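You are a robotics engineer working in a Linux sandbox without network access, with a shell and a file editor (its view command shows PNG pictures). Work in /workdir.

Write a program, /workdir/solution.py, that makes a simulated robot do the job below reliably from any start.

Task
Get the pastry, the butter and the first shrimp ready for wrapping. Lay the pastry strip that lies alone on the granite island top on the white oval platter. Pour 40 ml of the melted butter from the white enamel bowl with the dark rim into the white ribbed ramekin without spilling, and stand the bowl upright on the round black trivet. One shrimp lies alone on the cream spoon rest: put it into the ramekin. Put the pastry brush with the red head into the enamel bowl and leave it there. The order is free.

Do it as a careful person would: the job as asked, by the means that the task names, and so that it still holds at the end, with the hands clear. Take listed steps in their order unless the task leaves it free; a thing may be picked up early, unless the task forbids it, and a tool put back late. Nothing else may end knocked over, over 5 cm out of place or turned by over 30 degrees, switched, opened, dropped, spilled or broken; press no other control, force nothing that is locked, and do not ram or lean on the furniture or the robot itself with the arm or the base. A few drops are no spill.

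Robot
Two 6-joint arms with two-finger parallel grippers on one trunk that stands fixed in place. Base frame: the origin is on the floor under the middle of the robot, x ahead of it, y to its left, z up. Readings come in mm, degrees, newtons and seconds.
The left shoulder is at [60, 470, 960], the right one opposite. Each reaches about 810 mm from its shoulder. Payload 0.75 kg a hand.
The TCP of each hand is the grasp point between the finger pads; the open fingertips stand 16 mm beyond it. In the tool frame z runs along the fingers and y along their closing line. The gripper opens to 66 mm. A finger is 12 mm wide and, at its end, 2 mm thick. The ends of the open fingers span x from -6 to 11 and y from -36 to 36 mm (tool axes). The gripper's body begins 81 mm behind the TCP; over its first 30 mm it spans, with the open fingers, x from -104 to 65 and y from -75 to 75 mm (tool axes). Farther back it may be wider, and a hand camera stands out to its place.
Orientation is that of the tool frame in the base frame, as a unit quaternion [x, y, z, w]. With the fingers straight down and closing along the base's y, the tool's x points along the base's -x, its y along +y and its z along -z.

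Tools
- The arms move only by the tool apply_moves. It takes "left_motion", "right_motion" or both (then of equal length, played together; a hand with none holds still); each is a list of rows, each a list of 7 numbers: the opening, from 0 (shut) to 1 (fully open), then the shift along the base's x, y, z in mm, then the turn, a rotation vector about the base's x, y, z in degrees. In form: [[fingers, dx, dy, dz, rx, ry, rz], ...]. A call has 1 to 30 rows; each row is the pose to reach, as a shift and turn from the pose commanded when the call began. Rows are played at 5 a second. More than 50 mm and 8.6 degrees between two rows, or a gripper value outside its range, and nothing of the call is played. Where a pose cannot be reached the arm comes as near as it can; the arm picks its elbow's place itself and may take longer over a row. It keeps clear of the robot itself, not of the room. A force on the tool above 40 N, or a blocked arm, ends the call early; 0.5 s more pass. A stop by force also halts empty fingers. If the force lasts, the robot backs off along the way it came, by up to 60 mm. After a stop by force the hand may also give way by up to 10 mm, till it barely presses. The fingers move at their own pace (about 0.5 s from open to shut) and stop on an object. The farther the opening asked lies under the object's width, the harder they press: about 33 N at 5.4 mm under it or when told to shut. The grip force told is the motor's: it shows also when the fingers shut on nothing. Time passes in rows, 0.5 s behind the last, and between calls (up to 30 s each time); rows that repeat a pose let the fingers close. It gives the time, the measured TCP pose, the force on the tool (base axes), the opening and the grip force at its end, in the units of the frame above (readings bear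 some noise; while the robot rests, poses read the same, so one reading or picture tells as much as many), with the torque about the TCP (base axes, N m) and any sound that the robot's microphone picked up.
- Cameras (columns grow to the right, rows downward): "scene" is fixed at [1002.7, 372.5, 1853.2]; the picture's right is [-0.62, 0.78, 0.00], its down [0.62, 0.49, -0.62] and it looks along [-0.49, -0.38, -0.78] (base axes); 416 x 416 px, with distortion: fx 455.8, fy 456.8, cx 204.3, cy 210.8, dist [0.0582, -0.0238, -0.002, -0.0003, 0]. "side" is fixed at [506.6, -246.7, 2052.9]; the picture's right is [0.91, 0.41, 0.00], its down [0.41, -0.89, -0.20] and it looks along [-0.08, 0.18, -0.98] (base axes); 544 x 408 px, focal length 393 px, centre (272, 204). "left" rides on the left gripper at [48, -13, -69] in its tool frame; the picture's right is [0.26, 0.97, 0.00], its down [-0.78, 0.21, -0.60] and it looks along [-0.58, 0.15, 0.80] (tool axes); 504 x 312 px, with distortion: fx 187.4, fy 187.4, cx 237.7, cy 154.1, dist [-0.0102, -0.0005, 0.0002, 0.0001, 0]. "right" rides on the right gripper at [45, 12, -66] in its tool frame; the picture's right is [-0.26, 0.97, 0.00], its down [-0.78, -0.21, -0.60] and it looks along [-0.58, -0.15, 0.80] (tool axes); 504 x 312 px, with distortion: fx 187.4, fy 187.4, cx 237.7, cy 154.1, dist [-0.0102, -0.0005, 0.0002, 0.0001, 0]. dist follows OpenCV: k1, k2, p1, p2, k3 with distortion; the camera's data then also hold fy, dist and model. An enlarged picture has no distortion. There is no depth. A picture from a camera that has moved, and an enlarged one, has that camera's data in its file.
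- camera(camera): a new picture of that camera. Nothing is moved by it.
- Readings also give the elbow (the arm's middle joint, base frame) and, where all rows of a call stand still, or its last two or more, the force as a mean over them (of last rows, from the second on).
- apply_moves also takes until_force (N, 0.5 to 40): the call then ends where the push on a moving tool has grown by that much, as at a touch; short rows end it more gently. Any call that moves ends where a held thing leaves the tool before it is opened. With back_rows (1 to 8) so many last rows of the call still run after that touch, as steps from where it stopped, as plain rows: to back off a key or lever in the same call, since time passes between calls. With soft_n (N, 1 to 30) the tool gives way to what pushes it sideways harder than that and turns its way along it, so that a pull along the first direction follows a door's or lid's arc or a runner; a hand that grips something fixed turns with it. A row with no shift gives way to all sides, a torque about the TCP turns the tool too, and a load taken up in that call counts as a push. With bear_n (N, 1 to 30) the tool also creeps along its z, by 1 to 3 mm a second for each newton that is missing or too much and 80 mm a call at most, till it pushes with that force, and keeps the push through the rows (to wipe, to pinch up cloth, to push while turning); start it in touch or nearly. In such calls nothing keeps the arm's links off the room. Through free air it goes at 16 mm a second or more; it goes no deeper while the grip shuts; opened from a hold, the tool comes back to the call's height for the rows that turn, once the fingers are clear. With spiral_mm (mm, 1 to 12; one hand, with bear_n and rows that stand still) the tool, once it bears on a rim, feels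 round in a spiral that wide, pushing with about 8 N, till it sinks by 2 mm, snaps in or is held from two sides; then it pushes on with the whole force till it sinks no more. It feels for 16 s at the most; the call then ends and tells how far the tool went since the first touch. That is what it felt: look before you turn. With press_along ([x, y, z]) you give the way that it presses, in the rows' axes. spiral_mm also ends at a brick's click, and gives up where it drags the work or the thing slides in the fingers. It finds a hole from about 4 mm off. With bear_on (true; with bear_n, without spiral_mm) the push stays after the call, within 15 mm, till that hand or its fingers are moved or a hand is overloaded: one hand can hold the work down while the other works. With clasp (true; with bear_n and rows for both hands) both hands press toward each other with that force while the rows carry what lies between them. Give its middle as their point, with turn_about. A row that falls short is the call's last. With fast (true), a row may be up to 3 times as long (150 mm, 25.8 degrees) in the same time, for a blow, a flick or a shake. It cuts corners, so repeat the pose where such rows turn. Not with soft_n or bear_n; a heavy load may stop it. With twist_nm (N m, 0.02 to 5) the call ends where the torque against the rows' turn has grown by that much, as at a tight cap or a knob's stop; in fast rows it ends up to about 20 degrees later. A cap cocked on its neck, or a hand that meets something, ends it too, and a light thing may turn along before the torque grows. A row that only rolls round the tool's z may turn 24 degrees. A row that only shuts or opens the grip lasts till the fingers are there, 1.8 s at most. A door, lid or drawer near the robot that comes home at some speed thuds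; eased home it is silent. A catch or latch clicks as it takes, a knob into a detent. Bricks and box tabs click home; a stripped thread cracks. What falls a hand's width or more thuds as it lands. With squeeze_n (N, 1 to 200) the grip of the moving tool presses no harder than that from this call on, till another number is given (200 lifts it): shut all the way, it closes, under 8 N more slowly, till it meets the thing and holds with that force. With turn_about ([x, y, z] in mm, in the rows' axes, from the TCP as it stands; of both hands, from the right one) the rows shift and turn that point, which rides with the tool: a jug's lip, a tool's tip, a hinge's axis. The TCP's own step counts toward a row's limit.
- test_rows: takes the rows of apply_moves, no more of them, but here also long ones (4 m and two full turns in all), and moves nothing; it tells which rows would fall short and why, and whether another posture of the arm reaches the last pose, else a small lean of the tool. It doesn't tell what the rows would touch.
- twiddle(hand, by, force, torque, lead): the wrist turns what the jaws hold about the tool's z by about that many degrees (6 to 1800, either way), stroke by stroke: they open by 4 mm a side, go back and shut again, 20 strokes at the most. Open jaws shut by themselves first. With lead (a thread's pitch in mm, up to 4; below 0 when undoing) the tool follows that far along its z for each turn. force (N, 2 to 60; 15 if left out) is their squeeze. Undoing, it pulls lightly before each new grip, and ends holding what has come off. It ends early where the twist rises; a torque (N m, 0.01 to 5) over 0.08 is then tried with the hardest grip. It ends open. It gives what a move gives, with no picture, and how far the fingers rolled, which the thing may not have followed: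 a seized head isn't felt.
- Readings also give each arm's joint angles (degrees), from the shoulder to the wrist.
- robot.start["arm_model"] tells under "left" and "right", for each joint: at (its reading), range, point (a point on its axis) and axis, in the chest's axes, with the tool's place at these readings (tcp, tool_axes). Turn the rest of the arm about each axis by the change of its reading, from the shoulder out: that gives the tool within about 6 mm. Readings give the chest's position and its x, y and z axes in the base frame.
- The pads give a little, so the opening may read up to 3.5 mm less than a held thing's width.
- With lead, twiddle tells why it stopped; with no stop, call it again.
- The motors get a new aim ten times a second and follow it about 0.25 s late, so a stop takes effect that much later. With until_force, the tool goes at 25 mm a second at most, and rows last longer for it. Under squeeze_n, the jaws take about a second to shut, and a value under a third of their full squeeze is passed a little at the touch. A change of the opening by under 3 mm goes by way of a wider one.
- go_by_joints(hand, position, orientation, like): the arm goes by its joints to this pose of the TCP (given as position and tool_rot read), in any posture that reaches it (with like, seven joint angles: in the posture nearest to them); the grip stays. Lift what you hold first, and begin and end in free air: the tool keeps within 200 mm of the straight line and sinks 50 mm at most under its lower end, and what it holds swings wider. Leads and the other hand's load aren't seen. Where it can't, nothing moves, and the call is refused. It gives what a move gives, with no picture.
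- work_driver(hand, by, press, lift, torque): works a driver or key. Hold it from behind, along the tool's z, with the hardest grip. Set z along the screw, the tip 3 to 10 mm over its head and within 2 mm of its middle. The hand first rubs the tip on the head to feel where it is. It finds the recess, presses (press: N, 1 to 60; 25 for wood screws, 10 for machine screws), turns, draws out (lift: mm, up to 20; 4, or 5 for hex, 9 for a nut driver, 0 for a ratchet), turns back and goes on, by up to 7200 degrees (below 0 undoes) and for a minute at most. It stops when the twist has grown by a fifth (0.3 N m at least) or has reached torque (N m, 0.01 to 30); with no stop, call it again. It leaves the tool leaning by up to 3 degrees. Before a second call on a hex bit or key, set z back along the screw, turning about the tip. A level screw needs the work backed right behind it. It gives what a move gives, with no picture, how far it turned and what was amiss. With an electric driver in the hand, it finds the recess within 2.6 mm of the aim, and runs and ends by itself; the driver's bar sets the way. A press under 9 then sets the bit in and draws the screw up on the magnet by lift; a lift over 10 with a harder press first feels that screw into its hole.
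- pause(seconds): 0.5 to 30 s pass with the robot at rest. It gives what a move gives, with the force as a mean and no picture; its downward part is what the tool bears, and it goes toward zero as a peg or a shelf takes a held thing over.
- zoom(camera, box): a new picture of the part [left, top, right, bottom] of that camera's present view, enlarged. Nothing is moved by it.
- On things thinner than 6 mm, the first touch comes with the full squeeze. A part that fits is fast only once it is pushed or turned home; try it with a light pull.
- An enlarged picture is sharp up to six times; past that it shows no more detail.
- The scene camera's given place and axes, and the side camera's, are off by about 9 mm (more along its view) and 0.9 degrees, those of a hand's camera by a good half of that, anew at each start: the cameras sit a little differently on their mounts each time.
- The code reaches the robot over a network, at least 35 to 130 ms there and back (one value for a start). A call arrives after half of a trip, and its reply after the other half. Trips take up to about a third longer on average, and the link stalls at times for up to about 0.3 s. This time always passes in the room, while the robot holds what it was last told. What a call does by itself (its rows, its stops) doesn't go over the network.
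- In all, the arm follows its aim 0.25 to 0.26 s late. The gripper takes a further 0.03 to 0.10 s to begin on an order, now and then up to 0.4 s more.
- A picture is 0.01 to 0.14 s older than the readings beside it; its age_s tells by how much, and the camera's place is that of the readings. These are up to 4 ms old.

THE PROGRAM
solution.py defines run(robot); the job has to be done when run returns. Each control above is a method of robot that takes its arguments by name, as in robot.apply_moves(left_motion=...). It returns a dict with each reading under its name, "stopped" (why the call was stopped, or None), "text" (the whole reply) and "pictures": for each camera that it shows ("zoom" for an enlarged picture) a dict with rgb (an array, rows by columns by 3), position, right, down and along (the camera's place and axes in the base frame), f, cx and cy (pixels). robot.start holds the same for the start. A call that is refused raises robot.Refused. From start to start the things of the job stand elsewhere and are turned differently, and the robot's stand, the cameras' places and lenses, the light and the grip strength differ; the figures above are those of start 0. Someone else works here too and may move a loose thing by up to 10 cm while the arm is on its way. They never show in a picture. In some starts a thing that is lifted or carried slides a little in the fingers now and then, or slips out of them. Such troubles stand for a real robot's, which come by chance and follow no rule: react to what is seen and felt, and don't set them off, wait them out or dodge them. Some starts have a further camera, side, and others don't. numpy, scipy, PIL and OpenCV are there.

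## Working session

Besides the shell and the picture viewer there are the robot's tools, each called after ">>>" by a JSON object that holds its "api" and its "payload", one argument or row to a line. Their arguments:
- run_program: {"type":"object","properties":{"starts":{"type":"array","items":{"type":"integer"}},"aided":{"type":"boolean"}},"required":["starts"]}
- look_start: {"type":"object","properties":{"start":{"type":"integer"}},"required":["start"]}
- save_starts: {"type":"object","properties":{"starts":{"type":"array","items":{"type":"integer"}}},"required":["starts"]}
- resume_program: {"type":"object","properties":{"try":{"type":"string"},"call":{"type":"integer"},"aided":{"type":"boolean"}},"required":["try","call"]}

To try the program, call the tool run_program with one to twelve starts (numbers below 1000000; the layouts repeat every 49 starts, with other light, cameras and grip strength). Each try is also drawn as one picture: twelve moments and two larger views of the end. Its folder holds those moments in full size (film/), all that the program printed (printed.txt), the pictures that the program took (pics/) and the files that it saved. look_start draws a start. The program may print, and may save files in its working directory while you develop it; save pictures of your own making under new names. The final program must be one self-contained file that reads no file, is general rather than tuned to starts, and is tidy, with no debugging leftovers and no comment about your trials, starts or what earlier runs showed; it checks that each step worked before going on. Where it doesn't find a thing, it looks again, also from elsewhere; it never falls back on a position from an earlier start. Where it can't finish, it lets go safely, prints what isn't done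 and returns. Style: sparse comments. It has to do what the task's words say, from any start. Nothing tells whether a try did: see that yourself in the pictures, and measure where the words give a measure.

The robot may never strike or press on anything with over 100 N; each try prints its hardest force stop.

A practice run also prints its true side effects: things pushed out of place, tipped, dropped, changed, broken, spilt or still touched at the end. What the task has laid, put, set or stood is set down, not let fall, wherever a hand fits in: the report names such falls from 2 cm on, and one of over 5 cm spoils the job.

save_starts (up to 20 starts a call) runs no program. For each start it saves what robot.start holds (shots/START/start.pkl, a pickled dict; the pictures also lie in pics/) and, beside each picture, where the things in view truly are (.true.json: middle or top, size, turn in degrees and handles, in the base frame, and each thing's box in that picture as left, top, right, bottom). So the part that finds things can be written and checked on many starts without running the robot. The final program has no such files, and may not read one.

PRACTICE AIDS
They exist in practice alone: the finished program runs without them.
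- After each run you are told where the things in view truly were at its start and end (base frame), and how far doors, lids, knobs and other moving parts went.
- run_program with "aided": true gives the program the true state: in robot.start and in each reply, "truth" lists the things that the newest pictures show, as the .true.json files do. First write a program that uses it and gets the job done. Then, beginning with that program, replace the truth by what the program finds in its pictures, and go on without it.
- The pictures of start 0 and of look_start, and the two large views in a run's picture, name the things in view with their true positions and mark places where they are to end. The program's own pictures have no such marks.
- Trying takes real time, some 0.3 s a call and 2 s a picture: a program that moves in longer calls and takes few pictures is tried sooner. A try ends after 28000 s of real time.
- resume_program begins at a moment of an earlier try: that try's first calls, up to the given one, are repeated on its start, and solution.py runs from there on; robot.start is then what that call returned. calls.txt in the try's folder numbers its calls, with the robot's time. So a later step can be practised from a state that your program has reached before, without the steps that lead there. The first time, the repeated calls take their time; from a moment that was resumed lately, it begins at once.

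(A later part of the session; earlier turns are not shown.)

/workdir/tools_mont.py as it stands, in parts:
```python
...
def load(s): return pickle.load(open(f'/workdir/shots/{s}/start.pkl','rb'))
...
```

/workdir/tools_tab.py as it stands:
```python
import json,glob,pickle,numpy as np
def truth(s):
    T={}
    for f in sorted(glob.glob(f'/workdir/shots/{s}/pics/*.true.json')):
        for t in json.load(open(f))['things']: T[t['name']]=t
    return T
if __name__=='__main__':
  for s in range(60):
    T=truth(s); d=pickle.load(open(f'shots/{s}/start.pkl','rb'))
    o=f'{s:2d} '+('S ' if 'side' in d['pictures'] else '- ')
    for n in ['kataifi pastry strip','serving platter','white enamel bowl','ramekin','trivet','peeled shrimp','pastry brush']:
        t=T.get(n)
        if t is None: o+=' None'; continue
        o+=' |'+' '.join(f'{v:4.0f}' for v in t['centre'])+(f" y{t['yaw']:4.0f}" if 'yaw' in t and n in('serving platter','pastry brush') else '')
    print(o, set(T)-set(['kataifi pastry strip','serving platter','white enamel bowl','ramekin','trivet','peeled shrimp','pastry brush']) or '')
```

```bash
cd /workdir; python3 - <<'E'
import pickle,numpy as np
from tools_tab import truth
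for s in range(60):
    d=pickle.load(open(f'shots/{s}/start.pkl','rb')); T=truth(s)
    p=d['pictures']
    print(s, d['left_position'],d['right_position'],d['chest position'],'scene',p['scene']['position'],p['scene']['f'],p['scene']['rgb'].shape, 'side', (p['side']['position'],p['side']['f'],p['side']['rgb'].shape) if 'side' in p else None, p['left']['f'],p['left']['rgb'].shape)
for s in range(10):
    T=truth(s)
    print(s,T['kataifi pastry strip']['corners'],T['kataifi pastry strip']['top_z'],T['peeled shrimp']['corners'],T['peeled shrimp']['top_z'], [T[n]['size'] for n in ['serving platter','white enamel bowl','ramekin','trivet','pastry brush']])
E
```

```text
0 [300.5, 470.4, 1176.3] [253.0, -142.0, 1178.7] [-0.1, -0.2, 959.9] scene [1002.7  372.5 1853.2] 455.8 (416, 416, 3) side (array([ 506.6, -246.7, 2052.9]), 392.8, (408, 544, 3)) 187.4 (312, 504, 3)
1 [262.9, 123.2, 1178.7] [300.3, -470.4, 1157.9] [-0.0, 0.2, 960.0] scene [ 695.6 -727.2 1603.3] 447.6 (416, 416, 3) side (array([ 315.4, -367.9, 1966.7]), 483.8, (408, 544, 3)) 187.4 (312, 504, 3)
2 [300.6, 470.5, 1175.8] [296.2, -194.8, 1178.9] [0.1, 0.1, 960.0] scene [ 514.   667.  1856.1] 473.9 (416, 416, 3) side (array([ 282.9,   64.7, 2138. ]), 511.2, (408, 544, 3)) 187.4 (312, 504, 3)
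3 [300.6, 469.9, 1174.5] [289.6, -204.2, 1178.9] [-0.2, 0.3, 959.9] scene [1186.6  351.7 1661.3] 312.7 (416, 416, 3) side (array([ 642.3,   91.5, 2111. ]), 452.2, (408, 544, 3)) 187.4 (312, 504, 3)
4 [300.8, 470.5, 1177.5] [293.0, -199.8, 1178.9] [-0.2, -0.1, 960.1] scene [1123.6   54.  1713.9] 330.9 (416, 416, 3) side (array([ 326.4,   65.5, 2091.2]), 494.9, (408, 544, 3)) 187.4 (312, 504, 3)
5 [269.2, 110.5, 1178.6] [255.6, -136.9, 1178.8] [0.1, 0.1, 960.0] scene [1205.7   13.6 1696.1] 357.0 (416, 416, 3) side (array([ 347.3,  -91.9, 2110.5]), 560.5, (408, 544, 3)) 187.4 (312, 504, 3)
6 [300.4, 469.9, 1175.4] [263.6, -122.5, 1178.3] [0.0, 0.1, 959.8] scene [1228.9 -115.7 1766.1] 358.3 (416, 416, 3) side (array([ 305.5,  -26.2, 2131.4]), 560.5, (408, 544, 3)) 187.4 (312, 504, 3)
7 [300.3, 470.3, 1174.6] [297.4, -193.0, 1179.4] [-0.1, -0.1, 960.0] scene [1063.1 -172.4 1854.7] 376.8 (416, 416, 3) side (array([ 371.3,  236.8, 2092.7]), 479.7, (408, 544, 3)) 187.4 (312, 504, 3)
8 [300.9, 470.3, 1175.0] [294.4, -197.5, 1179.1] [-0.1, 0.0, 959.8] scene [1349.3  326.2 2003.3] 452.7 (416, 416, 3) side (array([ 715.9,   44.3, 2052.7]), 503.4, (408, 544, 3)) 187.4 (312, 504, 3)
9 [264.0, 121.6, 1178.7] [301.8, -186.3, 1179.1] [0.1, 0.0, 960.0] scene [ 724.3  595.9 1767.4] 464.1 (416, 416, 3) side (array([ 484.2, -161.9, 2079.9]), 361.6, (408, 544, 3)) 187.4 (312, 504, 3)
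10 [300.6, 469.9, 1157.9] [259.9, -130.7, 1179.0] [0.0, 0.1, 960.0] scene [ 328.2 -682.  1893.7] 424.4 (416, 416, 3) side (array([ 419.1, -115.8, 2143.2]), 479.0, (408, 544, 3)) 187.4 (312, 504, 3)
11 [300.4, 469.6, 1176.2] [296.2, -194.8, 1179.4] [0.0, 0.1, 960.0] scene [1021.3 -116.3 1970.4] 342.1 (416, 416, 3) side (array([ 319.7, -402.5, 2102.3]), 525.1, (408, 544, 3)) 187.4 (312, 504, 3)
12 [300.6, 469.9, 1175.3] [299.4, -189.6, 1179.3] [0.1, -0.1, 960.1] scene [1141.5  829.7 1923.5] 480.0 (416, 416, 3) side (array([ 692.5,   14.1, 2110.4]), 481.3, (408, 544, 3)) 187.4 (312, 504, 3)
13 [300.5, 470.3, 1177.5] [259.1, -131.9, 1179.5] [0.2, -0.1, 960.0] scene [ 607.  -715.3 1735.1] 420.2 (416, 416, 3) side (array([ 474.9, -161.4, 2089. ]), 384.5, (408, 544, 3)) 187.4 (312, 504, 3)
14 [300.5, 469.6, 1175.5] [315.5, -275.5, 1179.8] [-0.1, 0.1, 959.9] scene [1079.6  442.5 1741.6] 320.3 (416, 416, 3) side (array([ 574.9,   31.4, 2139. ]), 560.5, (408, 544, 3)) 187.4 (312, 504, 3)
15 [300.9, 469.7, 1178.6] [257.4, -134.6, 1178.9] [0.2, 0.0, 960.1] scene [1017.2  447.1 1785.2] 326.5 (416, 416, 3) side (array([ 555.9, -198.9, 2122.5]), 369.6, (408, 544, 3)) 187.4 (312, 504, 3)
16 [300.7, 469.7, 1176.8] [314.1, -277.0, 1179.5] [0.0, -0.2, 960.0] scene [ 308.9  687.3 1863.2] 481.9 (416, 416, 3) side (array([ 774. , -132.7, 2056.9]), 437.7, (408, 544, 3)) 187.4 (312, 504, 3)
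17 [271.3, 103.8, 1178.6] [263.0, -123.0, 1178.3] [-0.2, -0.1, 959.9] scene [ 971.4  309.5 1770.7] 425.8 (416, 416, 3) side (array([ 660.8, -279.2, 1977.4]), 422.5, (408, 544, 3)) 187.4 (312, 504, 3)
18 [300.5, 470.2, 1176.8] [307.7, -176.9, 1179.5] [-0.1, 0.1, 960.1] scene [ 915.3  354.3 1772.8] 505.4 (416, 416, 3) side (array([  75.9,  274.4, 1964. ]), 531.2, (408, 544, 3)) 187.4 (312, 504, 3)
19 [269.7, 109.4, 1179.1] [306.6, -178.1, 1179.3] [-0.1, -0.1, 959.9] scene [ 870.1  289.9 1863.6] 417.2 (416, 416, 3) side (array([ 334.9,   60.2, 2087. ]), 431.7, (408, 544, 3)) 187.4 (312, 504, 3)
20 [300.7, 470.2, 1176.3] [272.2, -100.4, 1178.1] [-0.0, -0.1, 960.0] scene [ 911.4  711.1 1557.9] 368.0 (416, 416, 3) side (array([ 529.6,   20.8, 2028.6]), 545.5, (408, 544, 3)) 187.4 (312, 504, 3)
21 [272.4, 100.8, 1178.3] [258.7, -131.8, 1178.5] [-0.0, -0.1, 960.2] scene [1219.7 -205.2 1595.4] 382.1 (416, 416, 3) side (array([ 533.6,   33.7, 2074.3]), 560.5, (408, 544, 3)) 187.4 (312, 504, 3)
22 [300.4, 469.8, 1175.0] [296.3, -194.1, 1179.5] [-0.1, 0.1, 959.9] scene [ 907.2 -484.9 1934.6] 352.8 (416, 416, 3) side (array([ 368.5,  136.9, 2155.4]), 458.3, (408, 544, 3)) 187.4 (312, 504, 3)
23 [267.0, 113.8, 1178.6] [270.3, -105.2, 1178.1] [0.1, -0.0, 959.8] scene [ 485.8 -961.3 2017.5] 561.4 (416, 416, 3) side (array([ 464.5, -333.9, 2026.3]), 408.9, (408, 544, 3)) 187.4 (312, 504, 3)
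24 [300.5, 469.9, 1176.8] [258.4, -132.4, 1178.9] [0.0, 0.0, 960.1] scene [ 780.2 -609.4 1856.6] 358.0 (416, 416, 3) side (array([ 379.2, -219.8, 2135.4]), 363.3, (408, 544, 3)) 187.4 (312, 504, 3)
25 [300.5, 469.7, 1176.6] [258.7, -132.3, 1179.0] [-0.0, -0.1, 959.9] scene [1459.   302.3 1966.5] 467.8 (416, 416, 3) side (array([ 728.5,  179. , 2049. ]), 475.7, (408, 544, 3)) 187.4 (312, 504, 3)
26 [269.3, 110.4, 1178.2] [251.5, -144.7, 1179.4] [0.1, 0.0, 959.9] scene [ 654.7  752.4 1659.7] 458.4 (416, 416, 3) side (array([ 540.4,  272.8, 2048.2]), 515.6, (408, 544, 3)) 187.4 (312, 504, 3)
27 [269.2, 109.6, 1179.1] [257.7, -132.3, 1179.2] [-0.0, 0.1, 960.0] scene [ 771.   410.4 1875.3] 473.9 (416, 416, 3) side (array([ 287.6,   -7.2, 2061.7]), 526.6, (408, 544, 3)) 187.4 (312, 504, 3)
28 [300.2, 470.1, 1177.9] [294.2, -198.4, 1179.4] [-0.1, -0.1, 960.1] scene [ 933.8  573.2 1706.6] 346.8 (416, 416, 3) side (array([ 489.9,  212.9, 2058.1]), 481.5, (408, 544, 3)) 187.4 (312, 504, 3)
29 [300.7, 469.8, 1176.3] [304.4, -182.4, 1179.6] [-0.1, 0.0, 960.0] scene [ 697.1  620.2 1847.7] 447.7 (416, 416, 3) side (array([ 266.6,  272.5, 2092. ]), 503.8, (408, 544, 3)) 187.4 (312, 504, 3)
30 [300.7, 469.8, 1176.2] [313.5, -277.4, 1179.6] [-0.1, -0.0, 959.9] scene [1031.    48.8 1920.6] 311.7 (416, 416, 3) side (array([ 450.7, -104.9, 2158.7]), 560.5, (408, 544, 3)) 187.4 (312, 504, 3)
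31 [300.1, 469.8, 1158.1] [300.7, -470.0, 1158.3] [-0.2, 0.1, 960.0] scene [ 480.2 -789.1 1726.1] 391.8 (416, 416, 3) side (array([ 284.1,  -55.3, 2100.6]), 544.2, (408, 544, 3)) 187.4 (312, 504, 3)
32 [300.0, 470.5, 1176.5] [307.6, -176.7, 1178.9] [0.0, 0.0, 960.0] scene [ 877.2  546.9 1701.9] 534.6 (416, 416, 3) side (array([ 352.1,  304. , 2028.1]), 483.7, (408, 544, 3)) 187.4 (312, 504, 3)
33 [300.7, 470.2, 1176.2] [261.3, -125.8, 1178.9] [-0.1, -0.0, 960.0] scene [ 940.7  687.8 1613.7] 341.3 (416, 416, 3) side (array([ 575.9,  353.9, 2021.7]), 484.9, (408, 544, 3)) 187.4 (312, 504, 3)
34 [300.8, 470.1, 1175.5] [293.0, -199.5, 1178.8] [0.1, 0.1, 959.9] scene [ 624.5 -681.6 1718.3] 416.4 (416, 416, 3) side (array([ 645.5,  208.8, 2024.4]), 482.6, (408, 544, 3)) 187.4 (312, 504, 3)
35 [300.6, 469.7, 1175.4] [259.4, -131.0, 1179.0] [-0.0, 0.1, 960.1] scene [1150.3   -9.3 1753.2] 389.6 (416, 416, 3) side (array([ 559.1,  -57.7, 2056.9]), 502.7, (408, 544, 3)) 187.4 (312, 504, 3)
36 [300.3, 470.3, 1177.1] [290.9, -202.5, 1178.9] [0.3, -0.0, 960.0] scene [ 903.1  577.9 1649.2] 366.0 (416, 416, 3) side (array([ 124.2,  -18.8, 2022.7]), 537.2, (408, 544, 3)) 187.4 (312, 504, 3)
37 [300.7, 469.8, 1175.1] [296.9, -193.2, 1179.4] [0.0, 0.2, 960.0] scene [1107.9  -22.8 1844. ] 346.0 (416, 416, 3) side (array([ 550.7,   62.5, 2118.3]), 560.5, (408, 544, 3)) 187.4 (312, 504, 3)
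38 [300.3, 469.6, 1175.4] [261.5, -125.7, 1179.0] [-0.3, -0.0, 960.0] scene [ 636.6  845.8 1639.2] 508.1 (416, 416, 3) side (array([ 614.9, -376. , 2069.6]), 394.3, (408, 544, 3)) 187.4 (312, 504, 3)
39 [300.9, 470.0, 1175.2] [283.3, -212.6, 1179.4] [-0.1, -0.1, 960.0] scene [ 958.5  176.1 1940.4] 326.1 (416, 416, 3) side (array([ 157.6,  349.5, 2061.2]), 488.5, (408, 544, 3)) 187.4 (312, 504, 3)
40 [271.6, 104.5, 1178.6] [268.4, -110.6, 1178.3] [-0.0, 0.1, 959.8] scene [1123.8 -493.2 1593.3] 441.9 (416, 416, 3) side (array([ 307.7,  110.7, 2109. ]), 426.0, (408, 544, 3)) 187.4 (312, 504, 3)
41 [300.3, 469.5, 1176.8] [256.0, -137.4, 1179.0] [-0.2, 0.1, 959.9] scene [1080.5 -333.6 1829.9] 446.5 (416, 416, 3) side (array([ 463.1, -292.9, 2114.4]), 374.0, (408, 544, 3)) 187.4 (312, 504, 3)
42 [300.7, 470.0, 1178.0] [255.0, -139.1, 1178.8] [0.0, 0.2, 959.9] scene [ 985.2  -35.6 1893.4] 332.6 (416, 416, 3) side (array([ 412.9,  -73.2, 2120.5]), 544.7, (408, 544, 3)) 187.4 (312, 504, 3)
43 [300.5, 469.7, 1176.1] [301.8, -185.6, 1179.1] [0.2, -0.1, 960.0] scene [1033.5   51.  1927.7] 334.1 (416, 416, 3) side (array([  42.1,   39. , 2083. ]), 496.9, (408, 544, 3)) 187.4 (312, 504, 3)
44 [300.6, 469.4, 1175.7] [268.8, -230.3, 1179.7] [-0.1, -0.0, 960.0] scene [ 991.2  292.  1939. ] 314.5 (416, 416, 3) side (array([ 508.3,    7.3, 2172.4]), 544.4, (408, 544, 3)) 187.4 (312, 504, 3)
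45 [300.5, 469.6, 1176.4] [259.8, -130.3, 1178.8] [-0.1, 0.1, 960.1] scene [ 586.1  679.7 1861.8] 473.4 (416, 416, 3) side (array([ 525.1,   70. , 2150.6]), 412.5, (408, 544, 3)) 187.4 (312, 504, 3)
46 [300.5, 470.1, 1175.6] [251.8, -144.6, 1179.3] [0.2, -0.1, 960.2] scene [1026.9 -455.  1740.7] 446.7 (416, 416, 3) side (array([ 454.7,  121.8, 2092.2]), 460.6, (408, 544, 3)) 187.4 (312, 504, 3)
47 [300.4, 469.5, 1176.2] [299.3, -189.3, 1179.6] [-0.0, -0.0, 960.0] scene [ 818.  -213.3 1867.4] 420.6 (416, 416, 3) side (array([ 166.2,  188.2, 2005.2]), 489.8, (408, 544, 3)) 187.4 (312, 504, 3)
48 [269.0, 109.8, 1178.4] [263.7, -121.5, 1178.0] [0.1, 0.1, 960.1] scene [1071.2  144.3 1823.6] 377.9 (416, 416, 3) side (array([ 374.5,  275.9, 2039.2]), 427.6, (408, 544, 3)) 187.4 (312, 504, 3)
49 [268.8, 109.8, 1178.1] [260.9, -125.3, 1178.6] [0.1, 0.0, 960.1] scene [ 695.7  514.2 1873.7] 437.0 (416, 416, 3) side (array([ 227.2,  136.6, 2024.4]), 516.7, (408, 544, 3)) 187.4 (312, 504, 3)
50 [263.3, 122.7, 1178.5] [254.0, -139.8, 1178.4] [0.1, 0.0, 960.1] scene [1098.5  174.5 1675.6] 399.0 (416, 416, 3) side (array([ 494.4,   71.8, 2047.9]), 557.6, (408, 544, 3)) 187.4 (312, 504, 3)
51 [300.5, 470.5, 1176.2] [291.5, -201.7, 1179.0] [-0.1, 0.0, 959.9] scene [1222.  -211.9 1632.1] 345.4 (416, 416, 3) side (array([ 250.4,   85. , 2133.2]), 550.6, (408, 544, 3)) 187.4 (312, 504, 3)
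52 [300.7, 469.7, 1173.5] [258.3, -132.9, 1178.9] [-0.1, -0.0, 960.0] scene [1297.9  -77.4 1610.7] 328.0 (416, 416, 3) side (array([ 604.7, -140.6, 2118.7]), 362.3, (408, 544, 3)) 187.4 (312, 504, 3)
53 [300.6, 470.3, 1177.9] [278.3, -219.6, 1179.3] [0.1, 0.0, 960.0] scene [1135.3  242.7 1644.7] 325.5 (416, 416, 3) side (array([ 609.8, -127.3, 2052.4]), 560.5, (408, 544, 3)) 187.4 (312, 504, 3)
54 [270.7, 107.2, 1178.9] [300.3, -469.7, 1158.2] [-0.0, -0.1, 960.0] scene [ 258.5  536.9 1913.3] 425.9 (416, 416, 3) side (array([ 581.4,   48.7, 2092. ]), 560.5, (408, 544, 3)) 187.4 (312, 504, 3)
55 [300.2, 469.7, 1175.5] [253.2, -142.2, 1178.9] [-0.1, -0.1, 960.0] scene [1096.1  566.4 1649.3] 327.1 (416, 416, 3) side (array([ 794.8,  118.9, 2070. ]), 450.6, (408, 544, 3)) 187.4 (312, 504, 3)
56 [300.8, 470.2, 1174.1] [260.0, -129.4, 1179.0] [-0.0, -0.1, 960.1] scene [1046.3  192.4 1856.8] 324.7 (416, 416, 3) side (array([ 447.9,  124.2, 2114.1]), 427.4, (408, 544, 3)) 187.4 (312, 504, 3)
57 [300.5, 470.3, 1174.9] [295.8, -196.2, 1178.7] [-0.1, -0.0, 959.9] scene [ 971.9   95.  1916.6] 351.5 (416, 416, 3) side (array([ 161.9,  -55.2, 2075.8]), 560.5, (408, 544, 3)) 187.4 (312, 504, 3)
58 [266.3, 116.5, 1178.8] [254.9, -139.1, 1178.7] [0.1, 0.0, 959.9] scene [1102.9 -362.7 1643.6] 437.9 (416, 416, 3) side (array([ 641.9, -294.4, 2015. ]), 381.5, (408, 544, 3)) 187.4 (312, 504, 3)
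59 [300.4, 470.0, 1158.4] [254.1, -141.2, 1179.1] [0.1, -0.0, 959.8] scene [ 971.7 -343.9 1916.5] 408.6 (416, 416, 3) side (array([ 687.1,  172.6, 2094.5]), 459.9, (408, 544, 3)) 187.4 (312, 504, 3)
0 [[685.0, 102.0, 916.0], [479.0, 129.0, 915.0], [464.0, 113.0, 918.0], [680.0, 70.0, 914.0]] 927.0 [[704.0, 47.0, 938.0], [683.0, 67.0, 932.0], [656.0, 16.0, 922.0], [677.0, 9.0, 933.0]] 943.0 [[300.0, 207.0, 28.0], [160.0, 156.0, 78.0], [90.0, 88.0, 46.0], [180.0, 180.0, 18.0], [206.0, 36.0, 11.0]]
1 [[585.0, 102.0, 916.0], [379.0, 130.0, 915.0], [364.0, 113.0, 918.0], [580.0, 70.0, 914.0]] 927.0 [[604.0, 48.0, 938.0], [583.0, 68.0, 932.0], [556.0, 16.0, 922.0], [577.0, 9.0, 933.0]] 943.0 [[300.0, 207.0, 28.0], [160.0, 156.0, 78.0], [90.0, 88.0, 46.0], [180.0, 180.0, 18.0], [206.0, 36.0, 11.0]]
2 [[585.0, 52.0, 916.0], [379.0, 80.0, 915.0], [364.0, 63.0, 918.0], [580.0, 20.0, 914.0]] 927.0 [[604.0, -2.0, 938.0], [583.0, 18.0, 932.0], [556.0, -34.0, 922.0], [577.0, -41.0, 933.0]] 943.0 [[300.0, 207.0, 28.0], [160.0, 156.0, 78.0], [90.0, 88.0, 46.0], [180.0, 180.0, 18.0], [206.0, 36.0, 11.0]]
3 [[635.0, 52.0, 916.0], [429.0, 79.0, 915.0], [414.0, 63.0, 918.0], [630.0, 20.0, 914.0]] 927.0 [[654.0, -3.0, 938.0], [633.0, 17.0, 932.0], [606.0, -34.0, 922.0], [627.0, -41.0, 933.0]] 943.0 [[300.0, 207.0, 28.0], [160.0, 156.0, 78.0], [90.0, 88.0, 46.0], [180.0, 180.0, 18.0], [206.0, 36.0, 11.0]]
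4 [[585.0, 2.0, 916.0], [379.0, 29.0, 915.0], [364.0, 13.0, 918.0], [580.0, -30.0, 914.0]] 927.0 [[604.0, -53.0, 938.0], [583.0, -33.0, 932.0], [556.0, -84.0, 922.0], [577.0, -91.0, 933.0]] 943.0 [[300.0, 207.0, 28.0], [160.0, 156.0, 78.0], [90.0, 88.0, 46.0], [180.0, 180.0, 18.0], [206.0, 36.0, 11.0]]
5 [[635.0, 102.0, 916.0], [429.0, 129.0, 915.0], [414.0, 113.0, 918.0], [630.0, 70.0, 914.0]] 927.0 [[654.0, 47.0, 938.0], [633.0, 67.0, 932.0], [606.0, 16.0, 922.0], [627.0, 9.0, 933.0]] 943.0 [[300.0, 207.0, 28.0], [160.0, 156.0, 78.0], [90.0, 88.0, 46.0], [180.0, 180.0, 18.0], [206.0, 36.0, 11.0]]
6 [[685.0, 52.0, 916.0], [479.0, 80.0, 915.0], [464.0, 63.0, 918.0], [680.0, 20.0, 914.0]] 927.0 [[704.0, -2.0, 938.0], [683.0, 18.0, 932.0], [656.0, -34.0, 922.0], [677.0, -41.0, 933.0]] 943.0 [[300.0, 207.0, 28.0], [160.0, 156.0, 78.0], [90.0, 88.0, 46.0], [180.0, 180.0, 18.0], [206.0, 36.0, 11.0]]
7 [[635.0, 52.0, 916.0], [429.0, 80.0, 915.0], [414.0, 63.0, 918.0], [630.0, 20.0, 914.0]] 927.0 [[654.0, -2.0, 938.0], [633.0, 18.0, 932.0], [606.0, -34.0, 922.0], [627.0, -41.0, 933.0]] 943.0 [[300.0, 207.0, 28.0], [160.0, 156.0, 78.0], [90.0, 88.0, 46.0], [180.0, 180.0, 18.0], [206.0, 36.0, 11.0]]
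8 [[635.0, 52.0, 916.0], [429.0, 79.0, 915.0], [414.0, 63.0, 918.0], [630.0, 20.0, 914.0]] 927.0 [[654.0, -3.0, 938.0], [633.0, 17.0, 932.0], [606.0, -34.0, 922.0], [627.0, -41.0, 933.0]] 943.0 [[300.0, 207.0, 28.0], [160.0, 156.0, 78.0], [90.0, 88.0, 46.0], [180.0, 180.0, 18.0], [206.0, 36.0, 11.0]]
9 [[585.0, 102.0, 916.0], [379.0, 129.0, 915.0], [364.0, 113.0, 918.0], [580.0, 70.0, 914.0]] 927.0 [[604.0, 47.0, 938.0], [583.0, 67.0, 932.0], [556.0, 16.0, 922.0], [577.0, 9.0, 933.0]] 943.0 [[300.0, 207.0, 28.0], [160.0, 156.0, 78.0], [90.0, 88.0, 46.0], [180.0, 180.0, 18.0], [206.0, 36.0, 11.0]]
```

```bash
cd /workdir; cat > solution.py <<'E'
import numpy as np, cv2, pickle, os, time
def proj(p, X):
    d=np.asarray(X,float)-p['position']
    z=d@p['along']; return np.array([p['cx']+p['f']*(d@p['right'])/z, p['cy']+p['f']*(d@p['down'])/z])
def run(robot):
    print(os.getcwd(), os.listdir('.'))
    st=robot.start
    print(st.keys()); print(st['truth'])
    T={t['name']:t for t in st['truth']} if isinstance(st['truth'],list) else {t['name']:t for t in st['truth']['things']}
    out=[]
    for cam in ['side','scene']:
        p=st['pictures'][cam]
        for n,h in [('white enamel bowl',45),('peeled shrimp',40),('kataifi pastry strip',50),('pastry brush',50),('trivet',45)]:
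            u=proj(p,T[n]['centre'])
            t0=time.time()
            r=robot.zoom(camera=cam,box=[int(u[0]-h),int(u[1]-h),int(u[0]+h),int(u[1]+h)])
            z=r['pictures']['zoom']
            print(cam,n,time.time()-t0,{k:(v if k!='rgb' else v.shape) for k,v in z.items()}, [k for k in r])
            out.append(z)
    print(r['text'])
    r=robot.camera(camera='left'); print(r['text'], r.keys())
    r=robot.apply_moves(right_motion=[[1,20*i,0,-5*i,0,0,0] for i in range(1,11)])
    print(r['text'], r['pictures'].keys())
    print(r['truth'])
    r=robot.zoom(camera='right',box=[0,0,504,312]); z=r['pictures']['zoom']; print({k:(v if k!='rgb' else v.shape) for k,v in z.items()})
    r=robot.zoom(camera='right',box=[150,50,350,250]); z=r['pictures']['zoom']; print({k:(v if k!='rgb' else v.shape) for k,v in z.items()})
    r=robot.pause(seconds=0.5); print(r['text'])
    print(robot.test_rows(right_motion=[[1,500,0,-5,0,0,0]])['text'])
E
```

```text
(no output)
```

>>> {"api": "run_program", "payload": {
  "starts": [3],
  "aided": true
}}

```text
start 3: the program ran to its end; ended at 5 s after 16 calls; force stops 0; side effects: none; picture: runs/004_start3/film.png
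truly, at the start (base frame, mm): kataifi pastry strip middle [528.0, 51.0, 919.0]; serving platter middle [560.0, 200.0, 928.0], turned -90.0 degrees; white enamel bowl middle [540.0, -200.0, 953.0], turned -90.0 degrees; ramekin middle [550.0, -50.0, 937.0], turned -90.0 degrees; trivet middle [381.0, -108.0, 923.0], turned -180.0 degrees; peeled shrimp middle [634.0, -17.0, 932.0]; pastry brush middle [577.0, -420.0, 920.0], turned -125.0 degrees
truly, at the end (base frame, mm): kataifi pastry strip middle [528.0, 51.0, 919.0]; serving platter middle [560.0, 200.0, 928.0], turned -90.0 degrees; white enamel bowl middle [540.0, -200.0, 953.0], turned -90.0 degrees; ramekin middle [550.0, -50.0, 937.0], turned -90.0 degrees; trivet middle [381.0, -108.0, 923.0], turned -180.0 degrees; peeled shrimp middle [634.0, -17.0, 932.0]; pastry brush middle [577.0, -420.0, 920.0], turned -125.0 degrees; cream spoon rest middle [674.0, -18.0, 941.0], turned -90.0 degrees
0, 200.0, 928.0], 'size': [300.0, 207.0, 28.0], 'yaw': -90.0, 'tilt': 0, 'foot_top_z': [914.0, 942.0]}, {'name': 'white enamel bowl', 'centre': [540.0, -200.0, 953.0], 'size': [160.0, 156.0, 78.0], 'yaw': -90.0, 'tilt': 0, 'foot_top_z': [914.0, 992.0]}, {'name': 'ramekin', 'centre': [550.0, -50.0, 937.0], 'size': [90.0, 88.0, 46.0], 'yaw': -90.0, 'tilt': 0, 'foot_top_z': [914.0, 960.0]}, {'name': 'trivet', 'centre': [381.0, -108.0, 923.0], 'size': [180.0, 180.0, 18.0], 'yaw': -180.0, 'tilt': 0, 'foot_top_z': [914.0, 932.0]}, {'name': 'peeled shrimp', 'centre': [634.0, -17.0, 932.0], 'corners': [[654.0, -3.0, 938.0], [633.0, 17.0, 932.0], [606.0, -34.0, 922.0], [627.0, -41.0, 933.0]], 'top_z': 943.0}, {'name': 'pastry brush', 'centre': [577.0, -420.0, 920.0], 'size': [206.0, 36.0, 11.0], 'yaw': -125.0, 'tilt':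 0, 'foot_top_z': [914.0, 925.0], 'handles': [[599.0, -388.0, 919.0]]}, {'name': 'cream spoon rest', 'centre': [674.0, -18.0, 941.0], 'size': [94.0, 161.0, 18.0], 'yaw': -90.0, 'tilt': 17, 'foot_top_z': [909.0, 972.0]}]
{'position': array([ 402.7, -191.8, 1211. ]), 'right': array([0.2556, 0.9668, 0.0043]), 'down': array([ 0.7723, -0.2069,  0.6006]), 'along': array([ 0.5816, -0.1501, -0.7995]), 'f': 181.5, 'cx': 236.9, 'cy': 154.4, 'age_s': 0.019, 'rgb': (313, 504, 3)}
{'position': array([ 403.3, -191.8, 1209.4]), 'right': array([ 2.558e-01,  9.667e-01, -9.000e-04]), 'down': array([ 0.7758, -0.2047,  0.5969]), 'along': array([ 0.5768, -0.1534, -0.8024]), 'f': 290.9, 'cx': 232.6, 'cy': 162.7, 'age_s': 0.018, 'rgb': (313, 504, 3)}
t: 4.8
left_position: [300.5, 469.6, 1174.5]
left_tool_rot: [-0.001, 1.0, -0.001, -0.003]
left_ft_force: [0.0, -1.1, -0.6]
left_mean force: [-0.2, -0.69, -0.29]
left_moment: [0.06, -0.01, 0.03]
left_gripper_width: 66.0
left_grasp_force: 0.1
left_joint angles: [0.0, -18.2, 0.0, 86.6, 0.1, 112.0, 0.1]
left_elbow: [22.9, 470.0, 1264.0]
right_position: [450.9, -204.9, 1138.0]
right_tool_rot: [0.001, 1.0, -0.001, -0.002]
right_ft_force: [1.6, 1.6, 3.7]
right_mean force: [1.54, 1.67, 4.54]
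right_moment: [-0.19, 0.12, -0.09]
right_gripper_width: 66.0
right_grasp_force: 0.1
right_joint angles: [34.1, 38.1, 0.0, 15.4, 0.0, 126.7, 34.2]
right_elbow: [252.0, -340.1, 1159.0]
chest position: [-0.2, 0.3, 959.9]
chest axes: [[1.0, 0.0, 0.0], [0.0, 1.0, 0.0], [0.0, 0.0, 1.0]]
right hand would fall short: row 1 (row 1: joint 5 at its end (1 is at the shoulder); short by 498.0 mm and 0.0 degrees; no clear posture reaches the last pose from here)
```

```bash
cd /workdir; ls -R runs/004_start3; cut -c1-420 runs/004_start3/printed.txt | head -60; cat runs/004_start3/calls.txt
```

```text
runs/004_start3:
calls.txt
film
film.png
pics
printed.txt
solution.py

runs/004_start3/film:
00_0s.png
01_0s.png
02_0s.png
03_0s.png
04_0s.png
05_0s.png
06_5s.png
07_5s.png
08_5s.png
09_5s.png
10_5s.png
11_5s.png

runs/004_start3/pics:
000_left.json
000_left.png
000_right.json
000_right.png
000_scene.json
000_scene.png
000_side.json
000_side.png
001_zoom.json
001_zoom.png
002_zoom.json
002_zoom.png
003_zoom.json
003_zoom.png
004_zoom.json
004_zoom.png
005_zoom.json
005_zoom.png
006_zoom.json
006_zoom.png
007_zoom.json
007_zoom.png
008_zoom.json
008_zoom.png
009_zoom.json
009_zoom.png
010_zoom.json
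010_zoom.png
011_left.json
011_left.png
013_zoom.json
013_zoom.png
014_zoom.json
014_zoom.png
/workdir/runs/004_start3 ['.link', 'solution.py', 'printed.txt', 'pics']
dict_keys(['stopped', 'text', 't', 'left_position', 'left_tool_rot', 'left_ft_force', 'left_moment', 'left_gripper_width', 'left_grasp_force', 'left_joint angles', 'left_elbow', 'right_position', 'right_tool_rot', 'right_ft_force', 'right_moment', 'right_gripper_width', 'right_grasp_force', 'right_joint angles', 'right_elbow', 'chest position', 'chest axes', 'truth', 'pictures', 'arm_model'])
[{'name': 'kataifi pastry strip', 'centre': [528.0, 51.0, 919.0], 'corners': [[635.0, 52.0, 916.0], [429.0, 79.0, 915.0], [414.0, 63.0, 918.0], [630.0, 20.0, 914.0]], 'top_z': 927.0}, {'name': 'serving platter', 'centre': [560.0, 200.0, 928.0], 'size': [300.0, 207.0, 28.0], 'yaw': -90.0, 'tilt': 0, 'foot_top_z': [914.0, 942.0]}, {'name': 'white enamel bowl', 'centre': [540.0, -200.0, 953.0], 'size': [160.0, 156.0, 78
side white enamel bowl 1.4406301975250244 {'position': array([ 642.3,   91.5, 2111. ]), 'right': array([-0.3071,  0.9517,  0.    ]), 'down': array([ 0.92  ,  0.2969, -0.256 ]), 'along': array([-0.2436, -0.0786, -0.9667]), 'f': 2049.8, 'cx': 707.2, 'cy': 4.5, 'age_s': 0.055, 'rgb': (408, 544, 3)} ['stopped', 'text', '4.53 times; it has an f, cx and cy of its own', 'truth', 'pictures']
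side peeled shrimp 0.8370628356933594 {'position': array([ 642.3,   91.5, 2111. ]), 'right': array([-0.3071,  0.9517,  0.    ]), 'down': array([ 0.92  ,  0.2969, -0.256 ]), 'along': array([-0.2436, -0.0786, -0.9667]), 'f': 2306.0, 'cx': 476.0, 'cy': -316.2, 'age_s': 0.078, 'rgb': (408, 544, 3)} ['stopped', 'text', '5.10 times; it has an f, cx and cy of its own', 'truth', 'pictures']
side kataifi pastry strip 0.9114768505096436 {'position': array([ 642.3,   91.5, 2111. ]), 'right': array([-0.3071,  0.9517,  0.    ]), 'down': array([ 0.92  ,  0.2969, -0.256 ]), 'along': array([-0.2436, -0.0786, -0.9667]), 'f': 1844.8, 'cx': 280.2, 'cy': -85.7, 'age_s': 0.111, 'rgb': (408, 544, 3)} ['stopped', 'text', '4.08 times; it has an f, cx and cy of its own', 'truth', 'pictures']
side pastry brush 0.8303992748260498 {'position': array([ 642.3,   91.5, 2111. ]), 'right': array([-0.3071,  0.9517,  0.    ]), 'down': array([ 0.92  ,  0.2969, -0.256 ]), 'along': array([-0.2436, -0.0786, -0.9667]), 'f': 1844.8, 'cx': 986.0, 'cy': 65.3, 'age_s': 0.058, 'rgb': (408, 544, 3)} ['stopped', 'text', '4.08 times; it has an f, cx and cy of its own', 'truth', 'pictures']
side trivet 0.9637997150421143 {'position': array([ 642.3,   91.5, 2111. ]), 'right': array([-0.3071,  0.9517,  0.    ]), 'down': array([ 0.92  ,  0.2969, -0.256 ]), 'along': array([-0.2436, -0.0786, -0.9667]), 'f': 2049.8, 'cx': 457.9, 'cy': 199.5, 'age_s': 0.091, 'rgb': (408, 544, 3)} ['stopped', 'text', '4.53 times; it has an f, cx and cy of its own', 'truth', 'pictures']
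scene white enamel bowl 0.9913046360015869 {'position': array([1186.6,  351.7, 1661.3]), 'right': array([-0.4043,  0.9146,  0.    ]), 'down': array([ 0.5298,  0.2342, -0.8151]), 'along': array([-0.7455, -0.3295, -0.5793]), 'f': 1452.4, 'cx': 536.6, 'cy': 68.4, 'age_s': 0.081, 'rgb': (416, 416, 3)} ['stopped', 'text', '4.64 times; it has an f, cx and cy of its own', 'truth', 'pictures']
scene peeled shrimp 0.910285472869873 {'position': array([1186.6,  351.7, 1661.3]), 'right': array([-0.4043,  0.9146,  0.    ]), 'down': array([ 0.5298,  0.2342, -0.8151]), 'along': array([-0.7455, -0.3295, -0.5793]), 'f': 1632.0, 'cx': 401.7, 'cy': -156.0, 'age_s': 0.095, 'rgb': (416, 416, 3)} ['stopped', 'text', '5.22 times; it has an f, cx and cy of its own', 'truth', 'pictures']
scene kataifi pastry strip 0.9401590824127197 {'position': array([1186.6,  351.7, 1661.3]), 'right': array([-0.4043,  0.9146,  0.    ]), 'down': array([ 0.5298,  0.2342, -0.8151]), 'along': array([-0.7455, -0.3295, -0.5793]), 'f': 1303.2, 'cx': 221.6, 'cy': -24.8, 'age_s': 0.118, 'rgb': (416, 416, 3)} ['stopped', 'text', '4.17 times; it has an f, cx and cy of its own', 'truth', 'pictures']
scene pastry brush 0.7925136089324951 {'position': array([1186.6,  351.7, 1661.3]), 'right': array([-0.4043,  0.9146,  0.    ]), 'down': array([ 0.5298,  0.2342, -0.8151]), 'along': array([-0.7455, -0.3295, -0.5793]), 'f': 1310.6, 'cx': 730.5, 'cy': 94.6, 'age_s': 0.084, 'rgb': (416, 416, 3)} ['stopped', 'text', '4.19 times; it has an f, cx and cy of its own', 'truth', 'pictures']
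scene trivet 0.8557033538818359 {'position': array([1186.6,  351.7, 1661.3]), 'right': array([-0.4043,  0.9146,  0.    ]), 'down': array([ 0.5298,  0.2342, -0.8151]), 'along': array([-0.7455, -0.3295, -0.5793]), 'f': 1448.6, 'cx': 324.6, 'cy': 128.5, 'age_s': 0.108, 'rgb': (416, 416, 3)} ['stopped', 'text', '4.63 times; it has an f, cx and cy of its own', 'truth', 'pictures']
4.63 times; it has an f, cx and cy of its own
taken dict_keys(['stopped', 'text', 'taken', 'truth', 'pictures'])
t: 3.5
left_position: [300.5, 469.6, 1174.5]
left_tool_rot: [-0.001, 1.0, -0.001, -0.003]
left_ft_force: [-0.4, -0.6, 0.5]
left_moment: [0.06, -0.03, 0.03]
left_gripper_width: 66.0
left_grasp_force: 0.0
left_joint angles: [0.0, -18.2, 0.0, 86.6, 0.1, 112.0, 0.1]
left_elbow: [22.9, 470.0, 1264.0]
right_position: [450.9, -204.4, 1141.3]
right_tool_rot: [0.001, 1.0, 0.003, 0.004]
right_ft_force: [-1.2, 0.2, 3.2]
right_moment: [0.05, -0.23, -0.09]
right_gripper_width: 66.0
right_grasp_force: 0.0
right_joint angles: [34.2, 38.1, 0.0, 14.7, 0.0, 126.7, 34.2]
right_elbow: [252.0, -340.1, 1159.0]
right hand out of reach, approached as far as the arm can: row 9 (row 9: joint 5 at its end (1 is at the shoulder); short by 19.0 mm and 0.0 degrees)
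right joints allow a turn about the tool's z of: [140.0, -200.0]
chest position: [-0.2, 0.3, 959.9]
chest axes: [[1.0, 0.0, 0.0], [0.0, 1.0, 0.0], [0.0, 0.0, 1.0]] dict_keys([])
[{'name': 'kataifi pastry strip', 'centre': [528.0, 51.0, 919.0], 'corners': [[635.0, 52.0, 916.0], [429.0, 79.0, 915.0], [414.0, 63.0, 918.0], [630.0, 20.0, 914.0]], 'top_z': 927.0}, {'name': 'serving platter', 'centre': [560.0, 200.0, 928.0], 'size': [300.0, 207.0, 28.0], 'yaw': -90.0, 'tilt': 0, 'foot_top_z': [914.0, 942.0]}, {'name': 'white enamel bowl', 'centre': [540.0, -200.0, 953.0], 'size': [160.0, 156.0, 78
{'position': array([ 402.7, -191.8, 1211. ]), 'right': array([0.2556, 0.9668, 0.0043]), 'down': array([ 0.7723, -0.2069,  0.6006]), 'along': array([ 0.5816, -0.1501, -0.7995]), 'f': 181.5, 'cx': 236.9, 'cy': 154.4, 'age_s': 0.019, 'rgb': (313, 504, 3)}
{'position': array([ 403.3, -191.8, 1209.4]), 'right': array([ 2.558e-01,  9.667e-01, -9.000e-04]), 'down': array([ 0.7758, -0.2047,  0.5969]), 'along': array([ 0.5768, -0.1534, -0.8024]), 'f': 290.9, 'cx': 232.6, 'cy': 162.7, 'age_s': 0.018, 'rgb': (313, 504, 3)}
t: 4.8
left_position: [300.5, 469.6, 1174.5]
left_tool_rot: [-0.001, 1.0, -0.001, -0.003]
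left_ft_force: [0.0, -1.1, -0.6]
left_mean force: [-0.2, -0.69, -0.29]
left_moment: [0.06, -0.01, 0.03]
left_gripper_width: 66.0
left_grasp_force: 0.1
left_joint angles: [0.0, -18.2, 0.0, 86.6, 0.1, 112.0, 0.1]
left_elbow: [22.9, 470.0, 1264.0]
right_position: [450.9, -204.9, 1138.0]
right_tool_rot: [0.001, 1.0, -0.001, -0.002]
right_ft_force: [1.6, 1.6, 3.7]
right_mean force: [1.54, 1.67, 4.54]
right_moment: [-0.19, 0.12, -0.09]
right_gripper_width: 66.0
right_grasp_force: 0.1
right_joint angles: [34.1, 38.1, 0.0, 15.4, 0.0, 126.7, 34.2]
right_elbow: [252.0, -340.1, 1159.0]
chest position: [-0.2, 0.3, 959.9]
chest axes: [[1.0, 0.0, 0.0], [0.0, 1.0, 0.0], [0.0, 0.0, 1.0]]
1 0.1 s zoom
2 0.2 s zoom
3 0.3 s zoom
4 0.3 s zoom
5 0.4 s zoom
6 0.5 s zoom
7 0.6 s zoom
8 0.7 s zoom
9 0.8 s zoom
10 0.9 s zoom
11 1.0 s camera
12 3.5 s apply_moves
13 3.6 s zoom
14 3.7 s zoom
15 4.8 s pause
16 4.8 s test_rows
```

View /workdir/runs/004_start3/film.png

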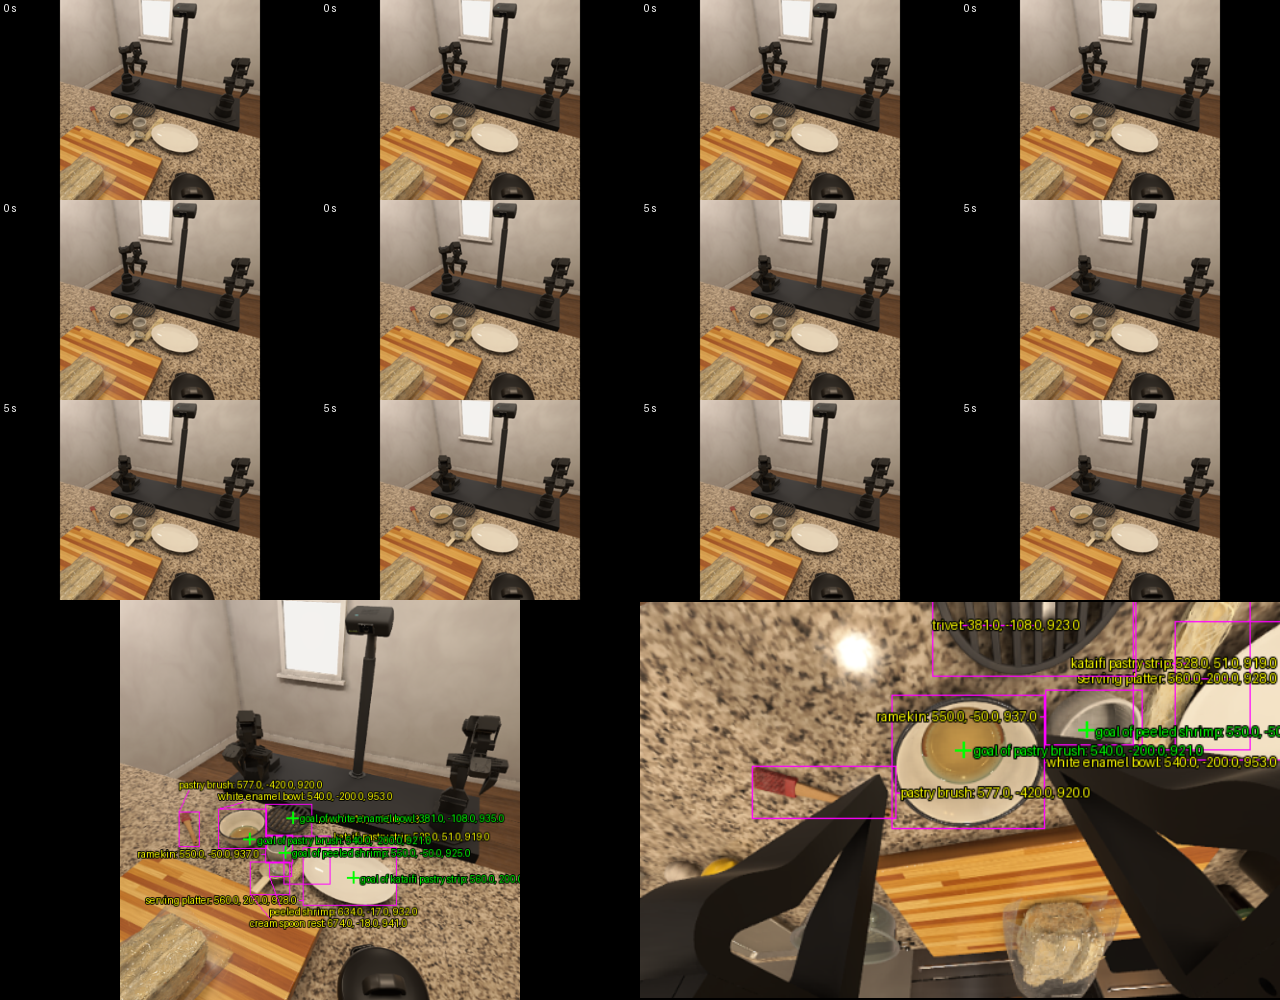

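```bash
cd /workdir; cat > mont.py <<'E'
import sys,cv2,numpy as np,os
def mont(ims,out,n=3,labels=None,scale=1.0):
    ims=[cv2.resize(i,None,fx=scale,fy=scale,interpolation=cv2.INTER_AREA if scale<1 else cv2.INTER_CUBIC) if scale!=1 else i.copy() for i in ims]
    ims=[cv2.cvtColor(i,cv2.COLOR_GRAY2BGR) if i.ndim==2 else i for i in ims]
    h=max(i.shape[0] for i in ims); w=max(i.shape[1] for i in ims)
    M=np.zeros((h*((len(ims)+n-1)//n),w*n,3),np.uint8)
    for k,i in enumerate(ims):
        if labels: cv2.putText(i,labels[k],(5,15),0,0.5,(0,255,0),1)
        M[k//n*h:k//n*h+i.shape[0],k%n*w:k%n*w+i.shape[1]]=i
    cv2.imwrite(out,M)
if __name__=='__main__':
    out=sys.argv[1]; n=int(sys.argv[2]); sc=float(sys.argv[3]); fs=sys.argv[4:]
    mont([cv2.imread(f) for f in fs],out,n,[os.path.basename(f)[:-4] for f in fs],sc)
E
cd runs/004_start3/pics; python3 /workdir/mont.py /tmp/m.png 3 1 001_zoom.png 002_zoom.png 003_zoom.png 004_zoom.png 005_zoom.png 006_zoom.png 007_zoom.png 008_zoom.png 014_zoom.png
```

```text
(no output)
```

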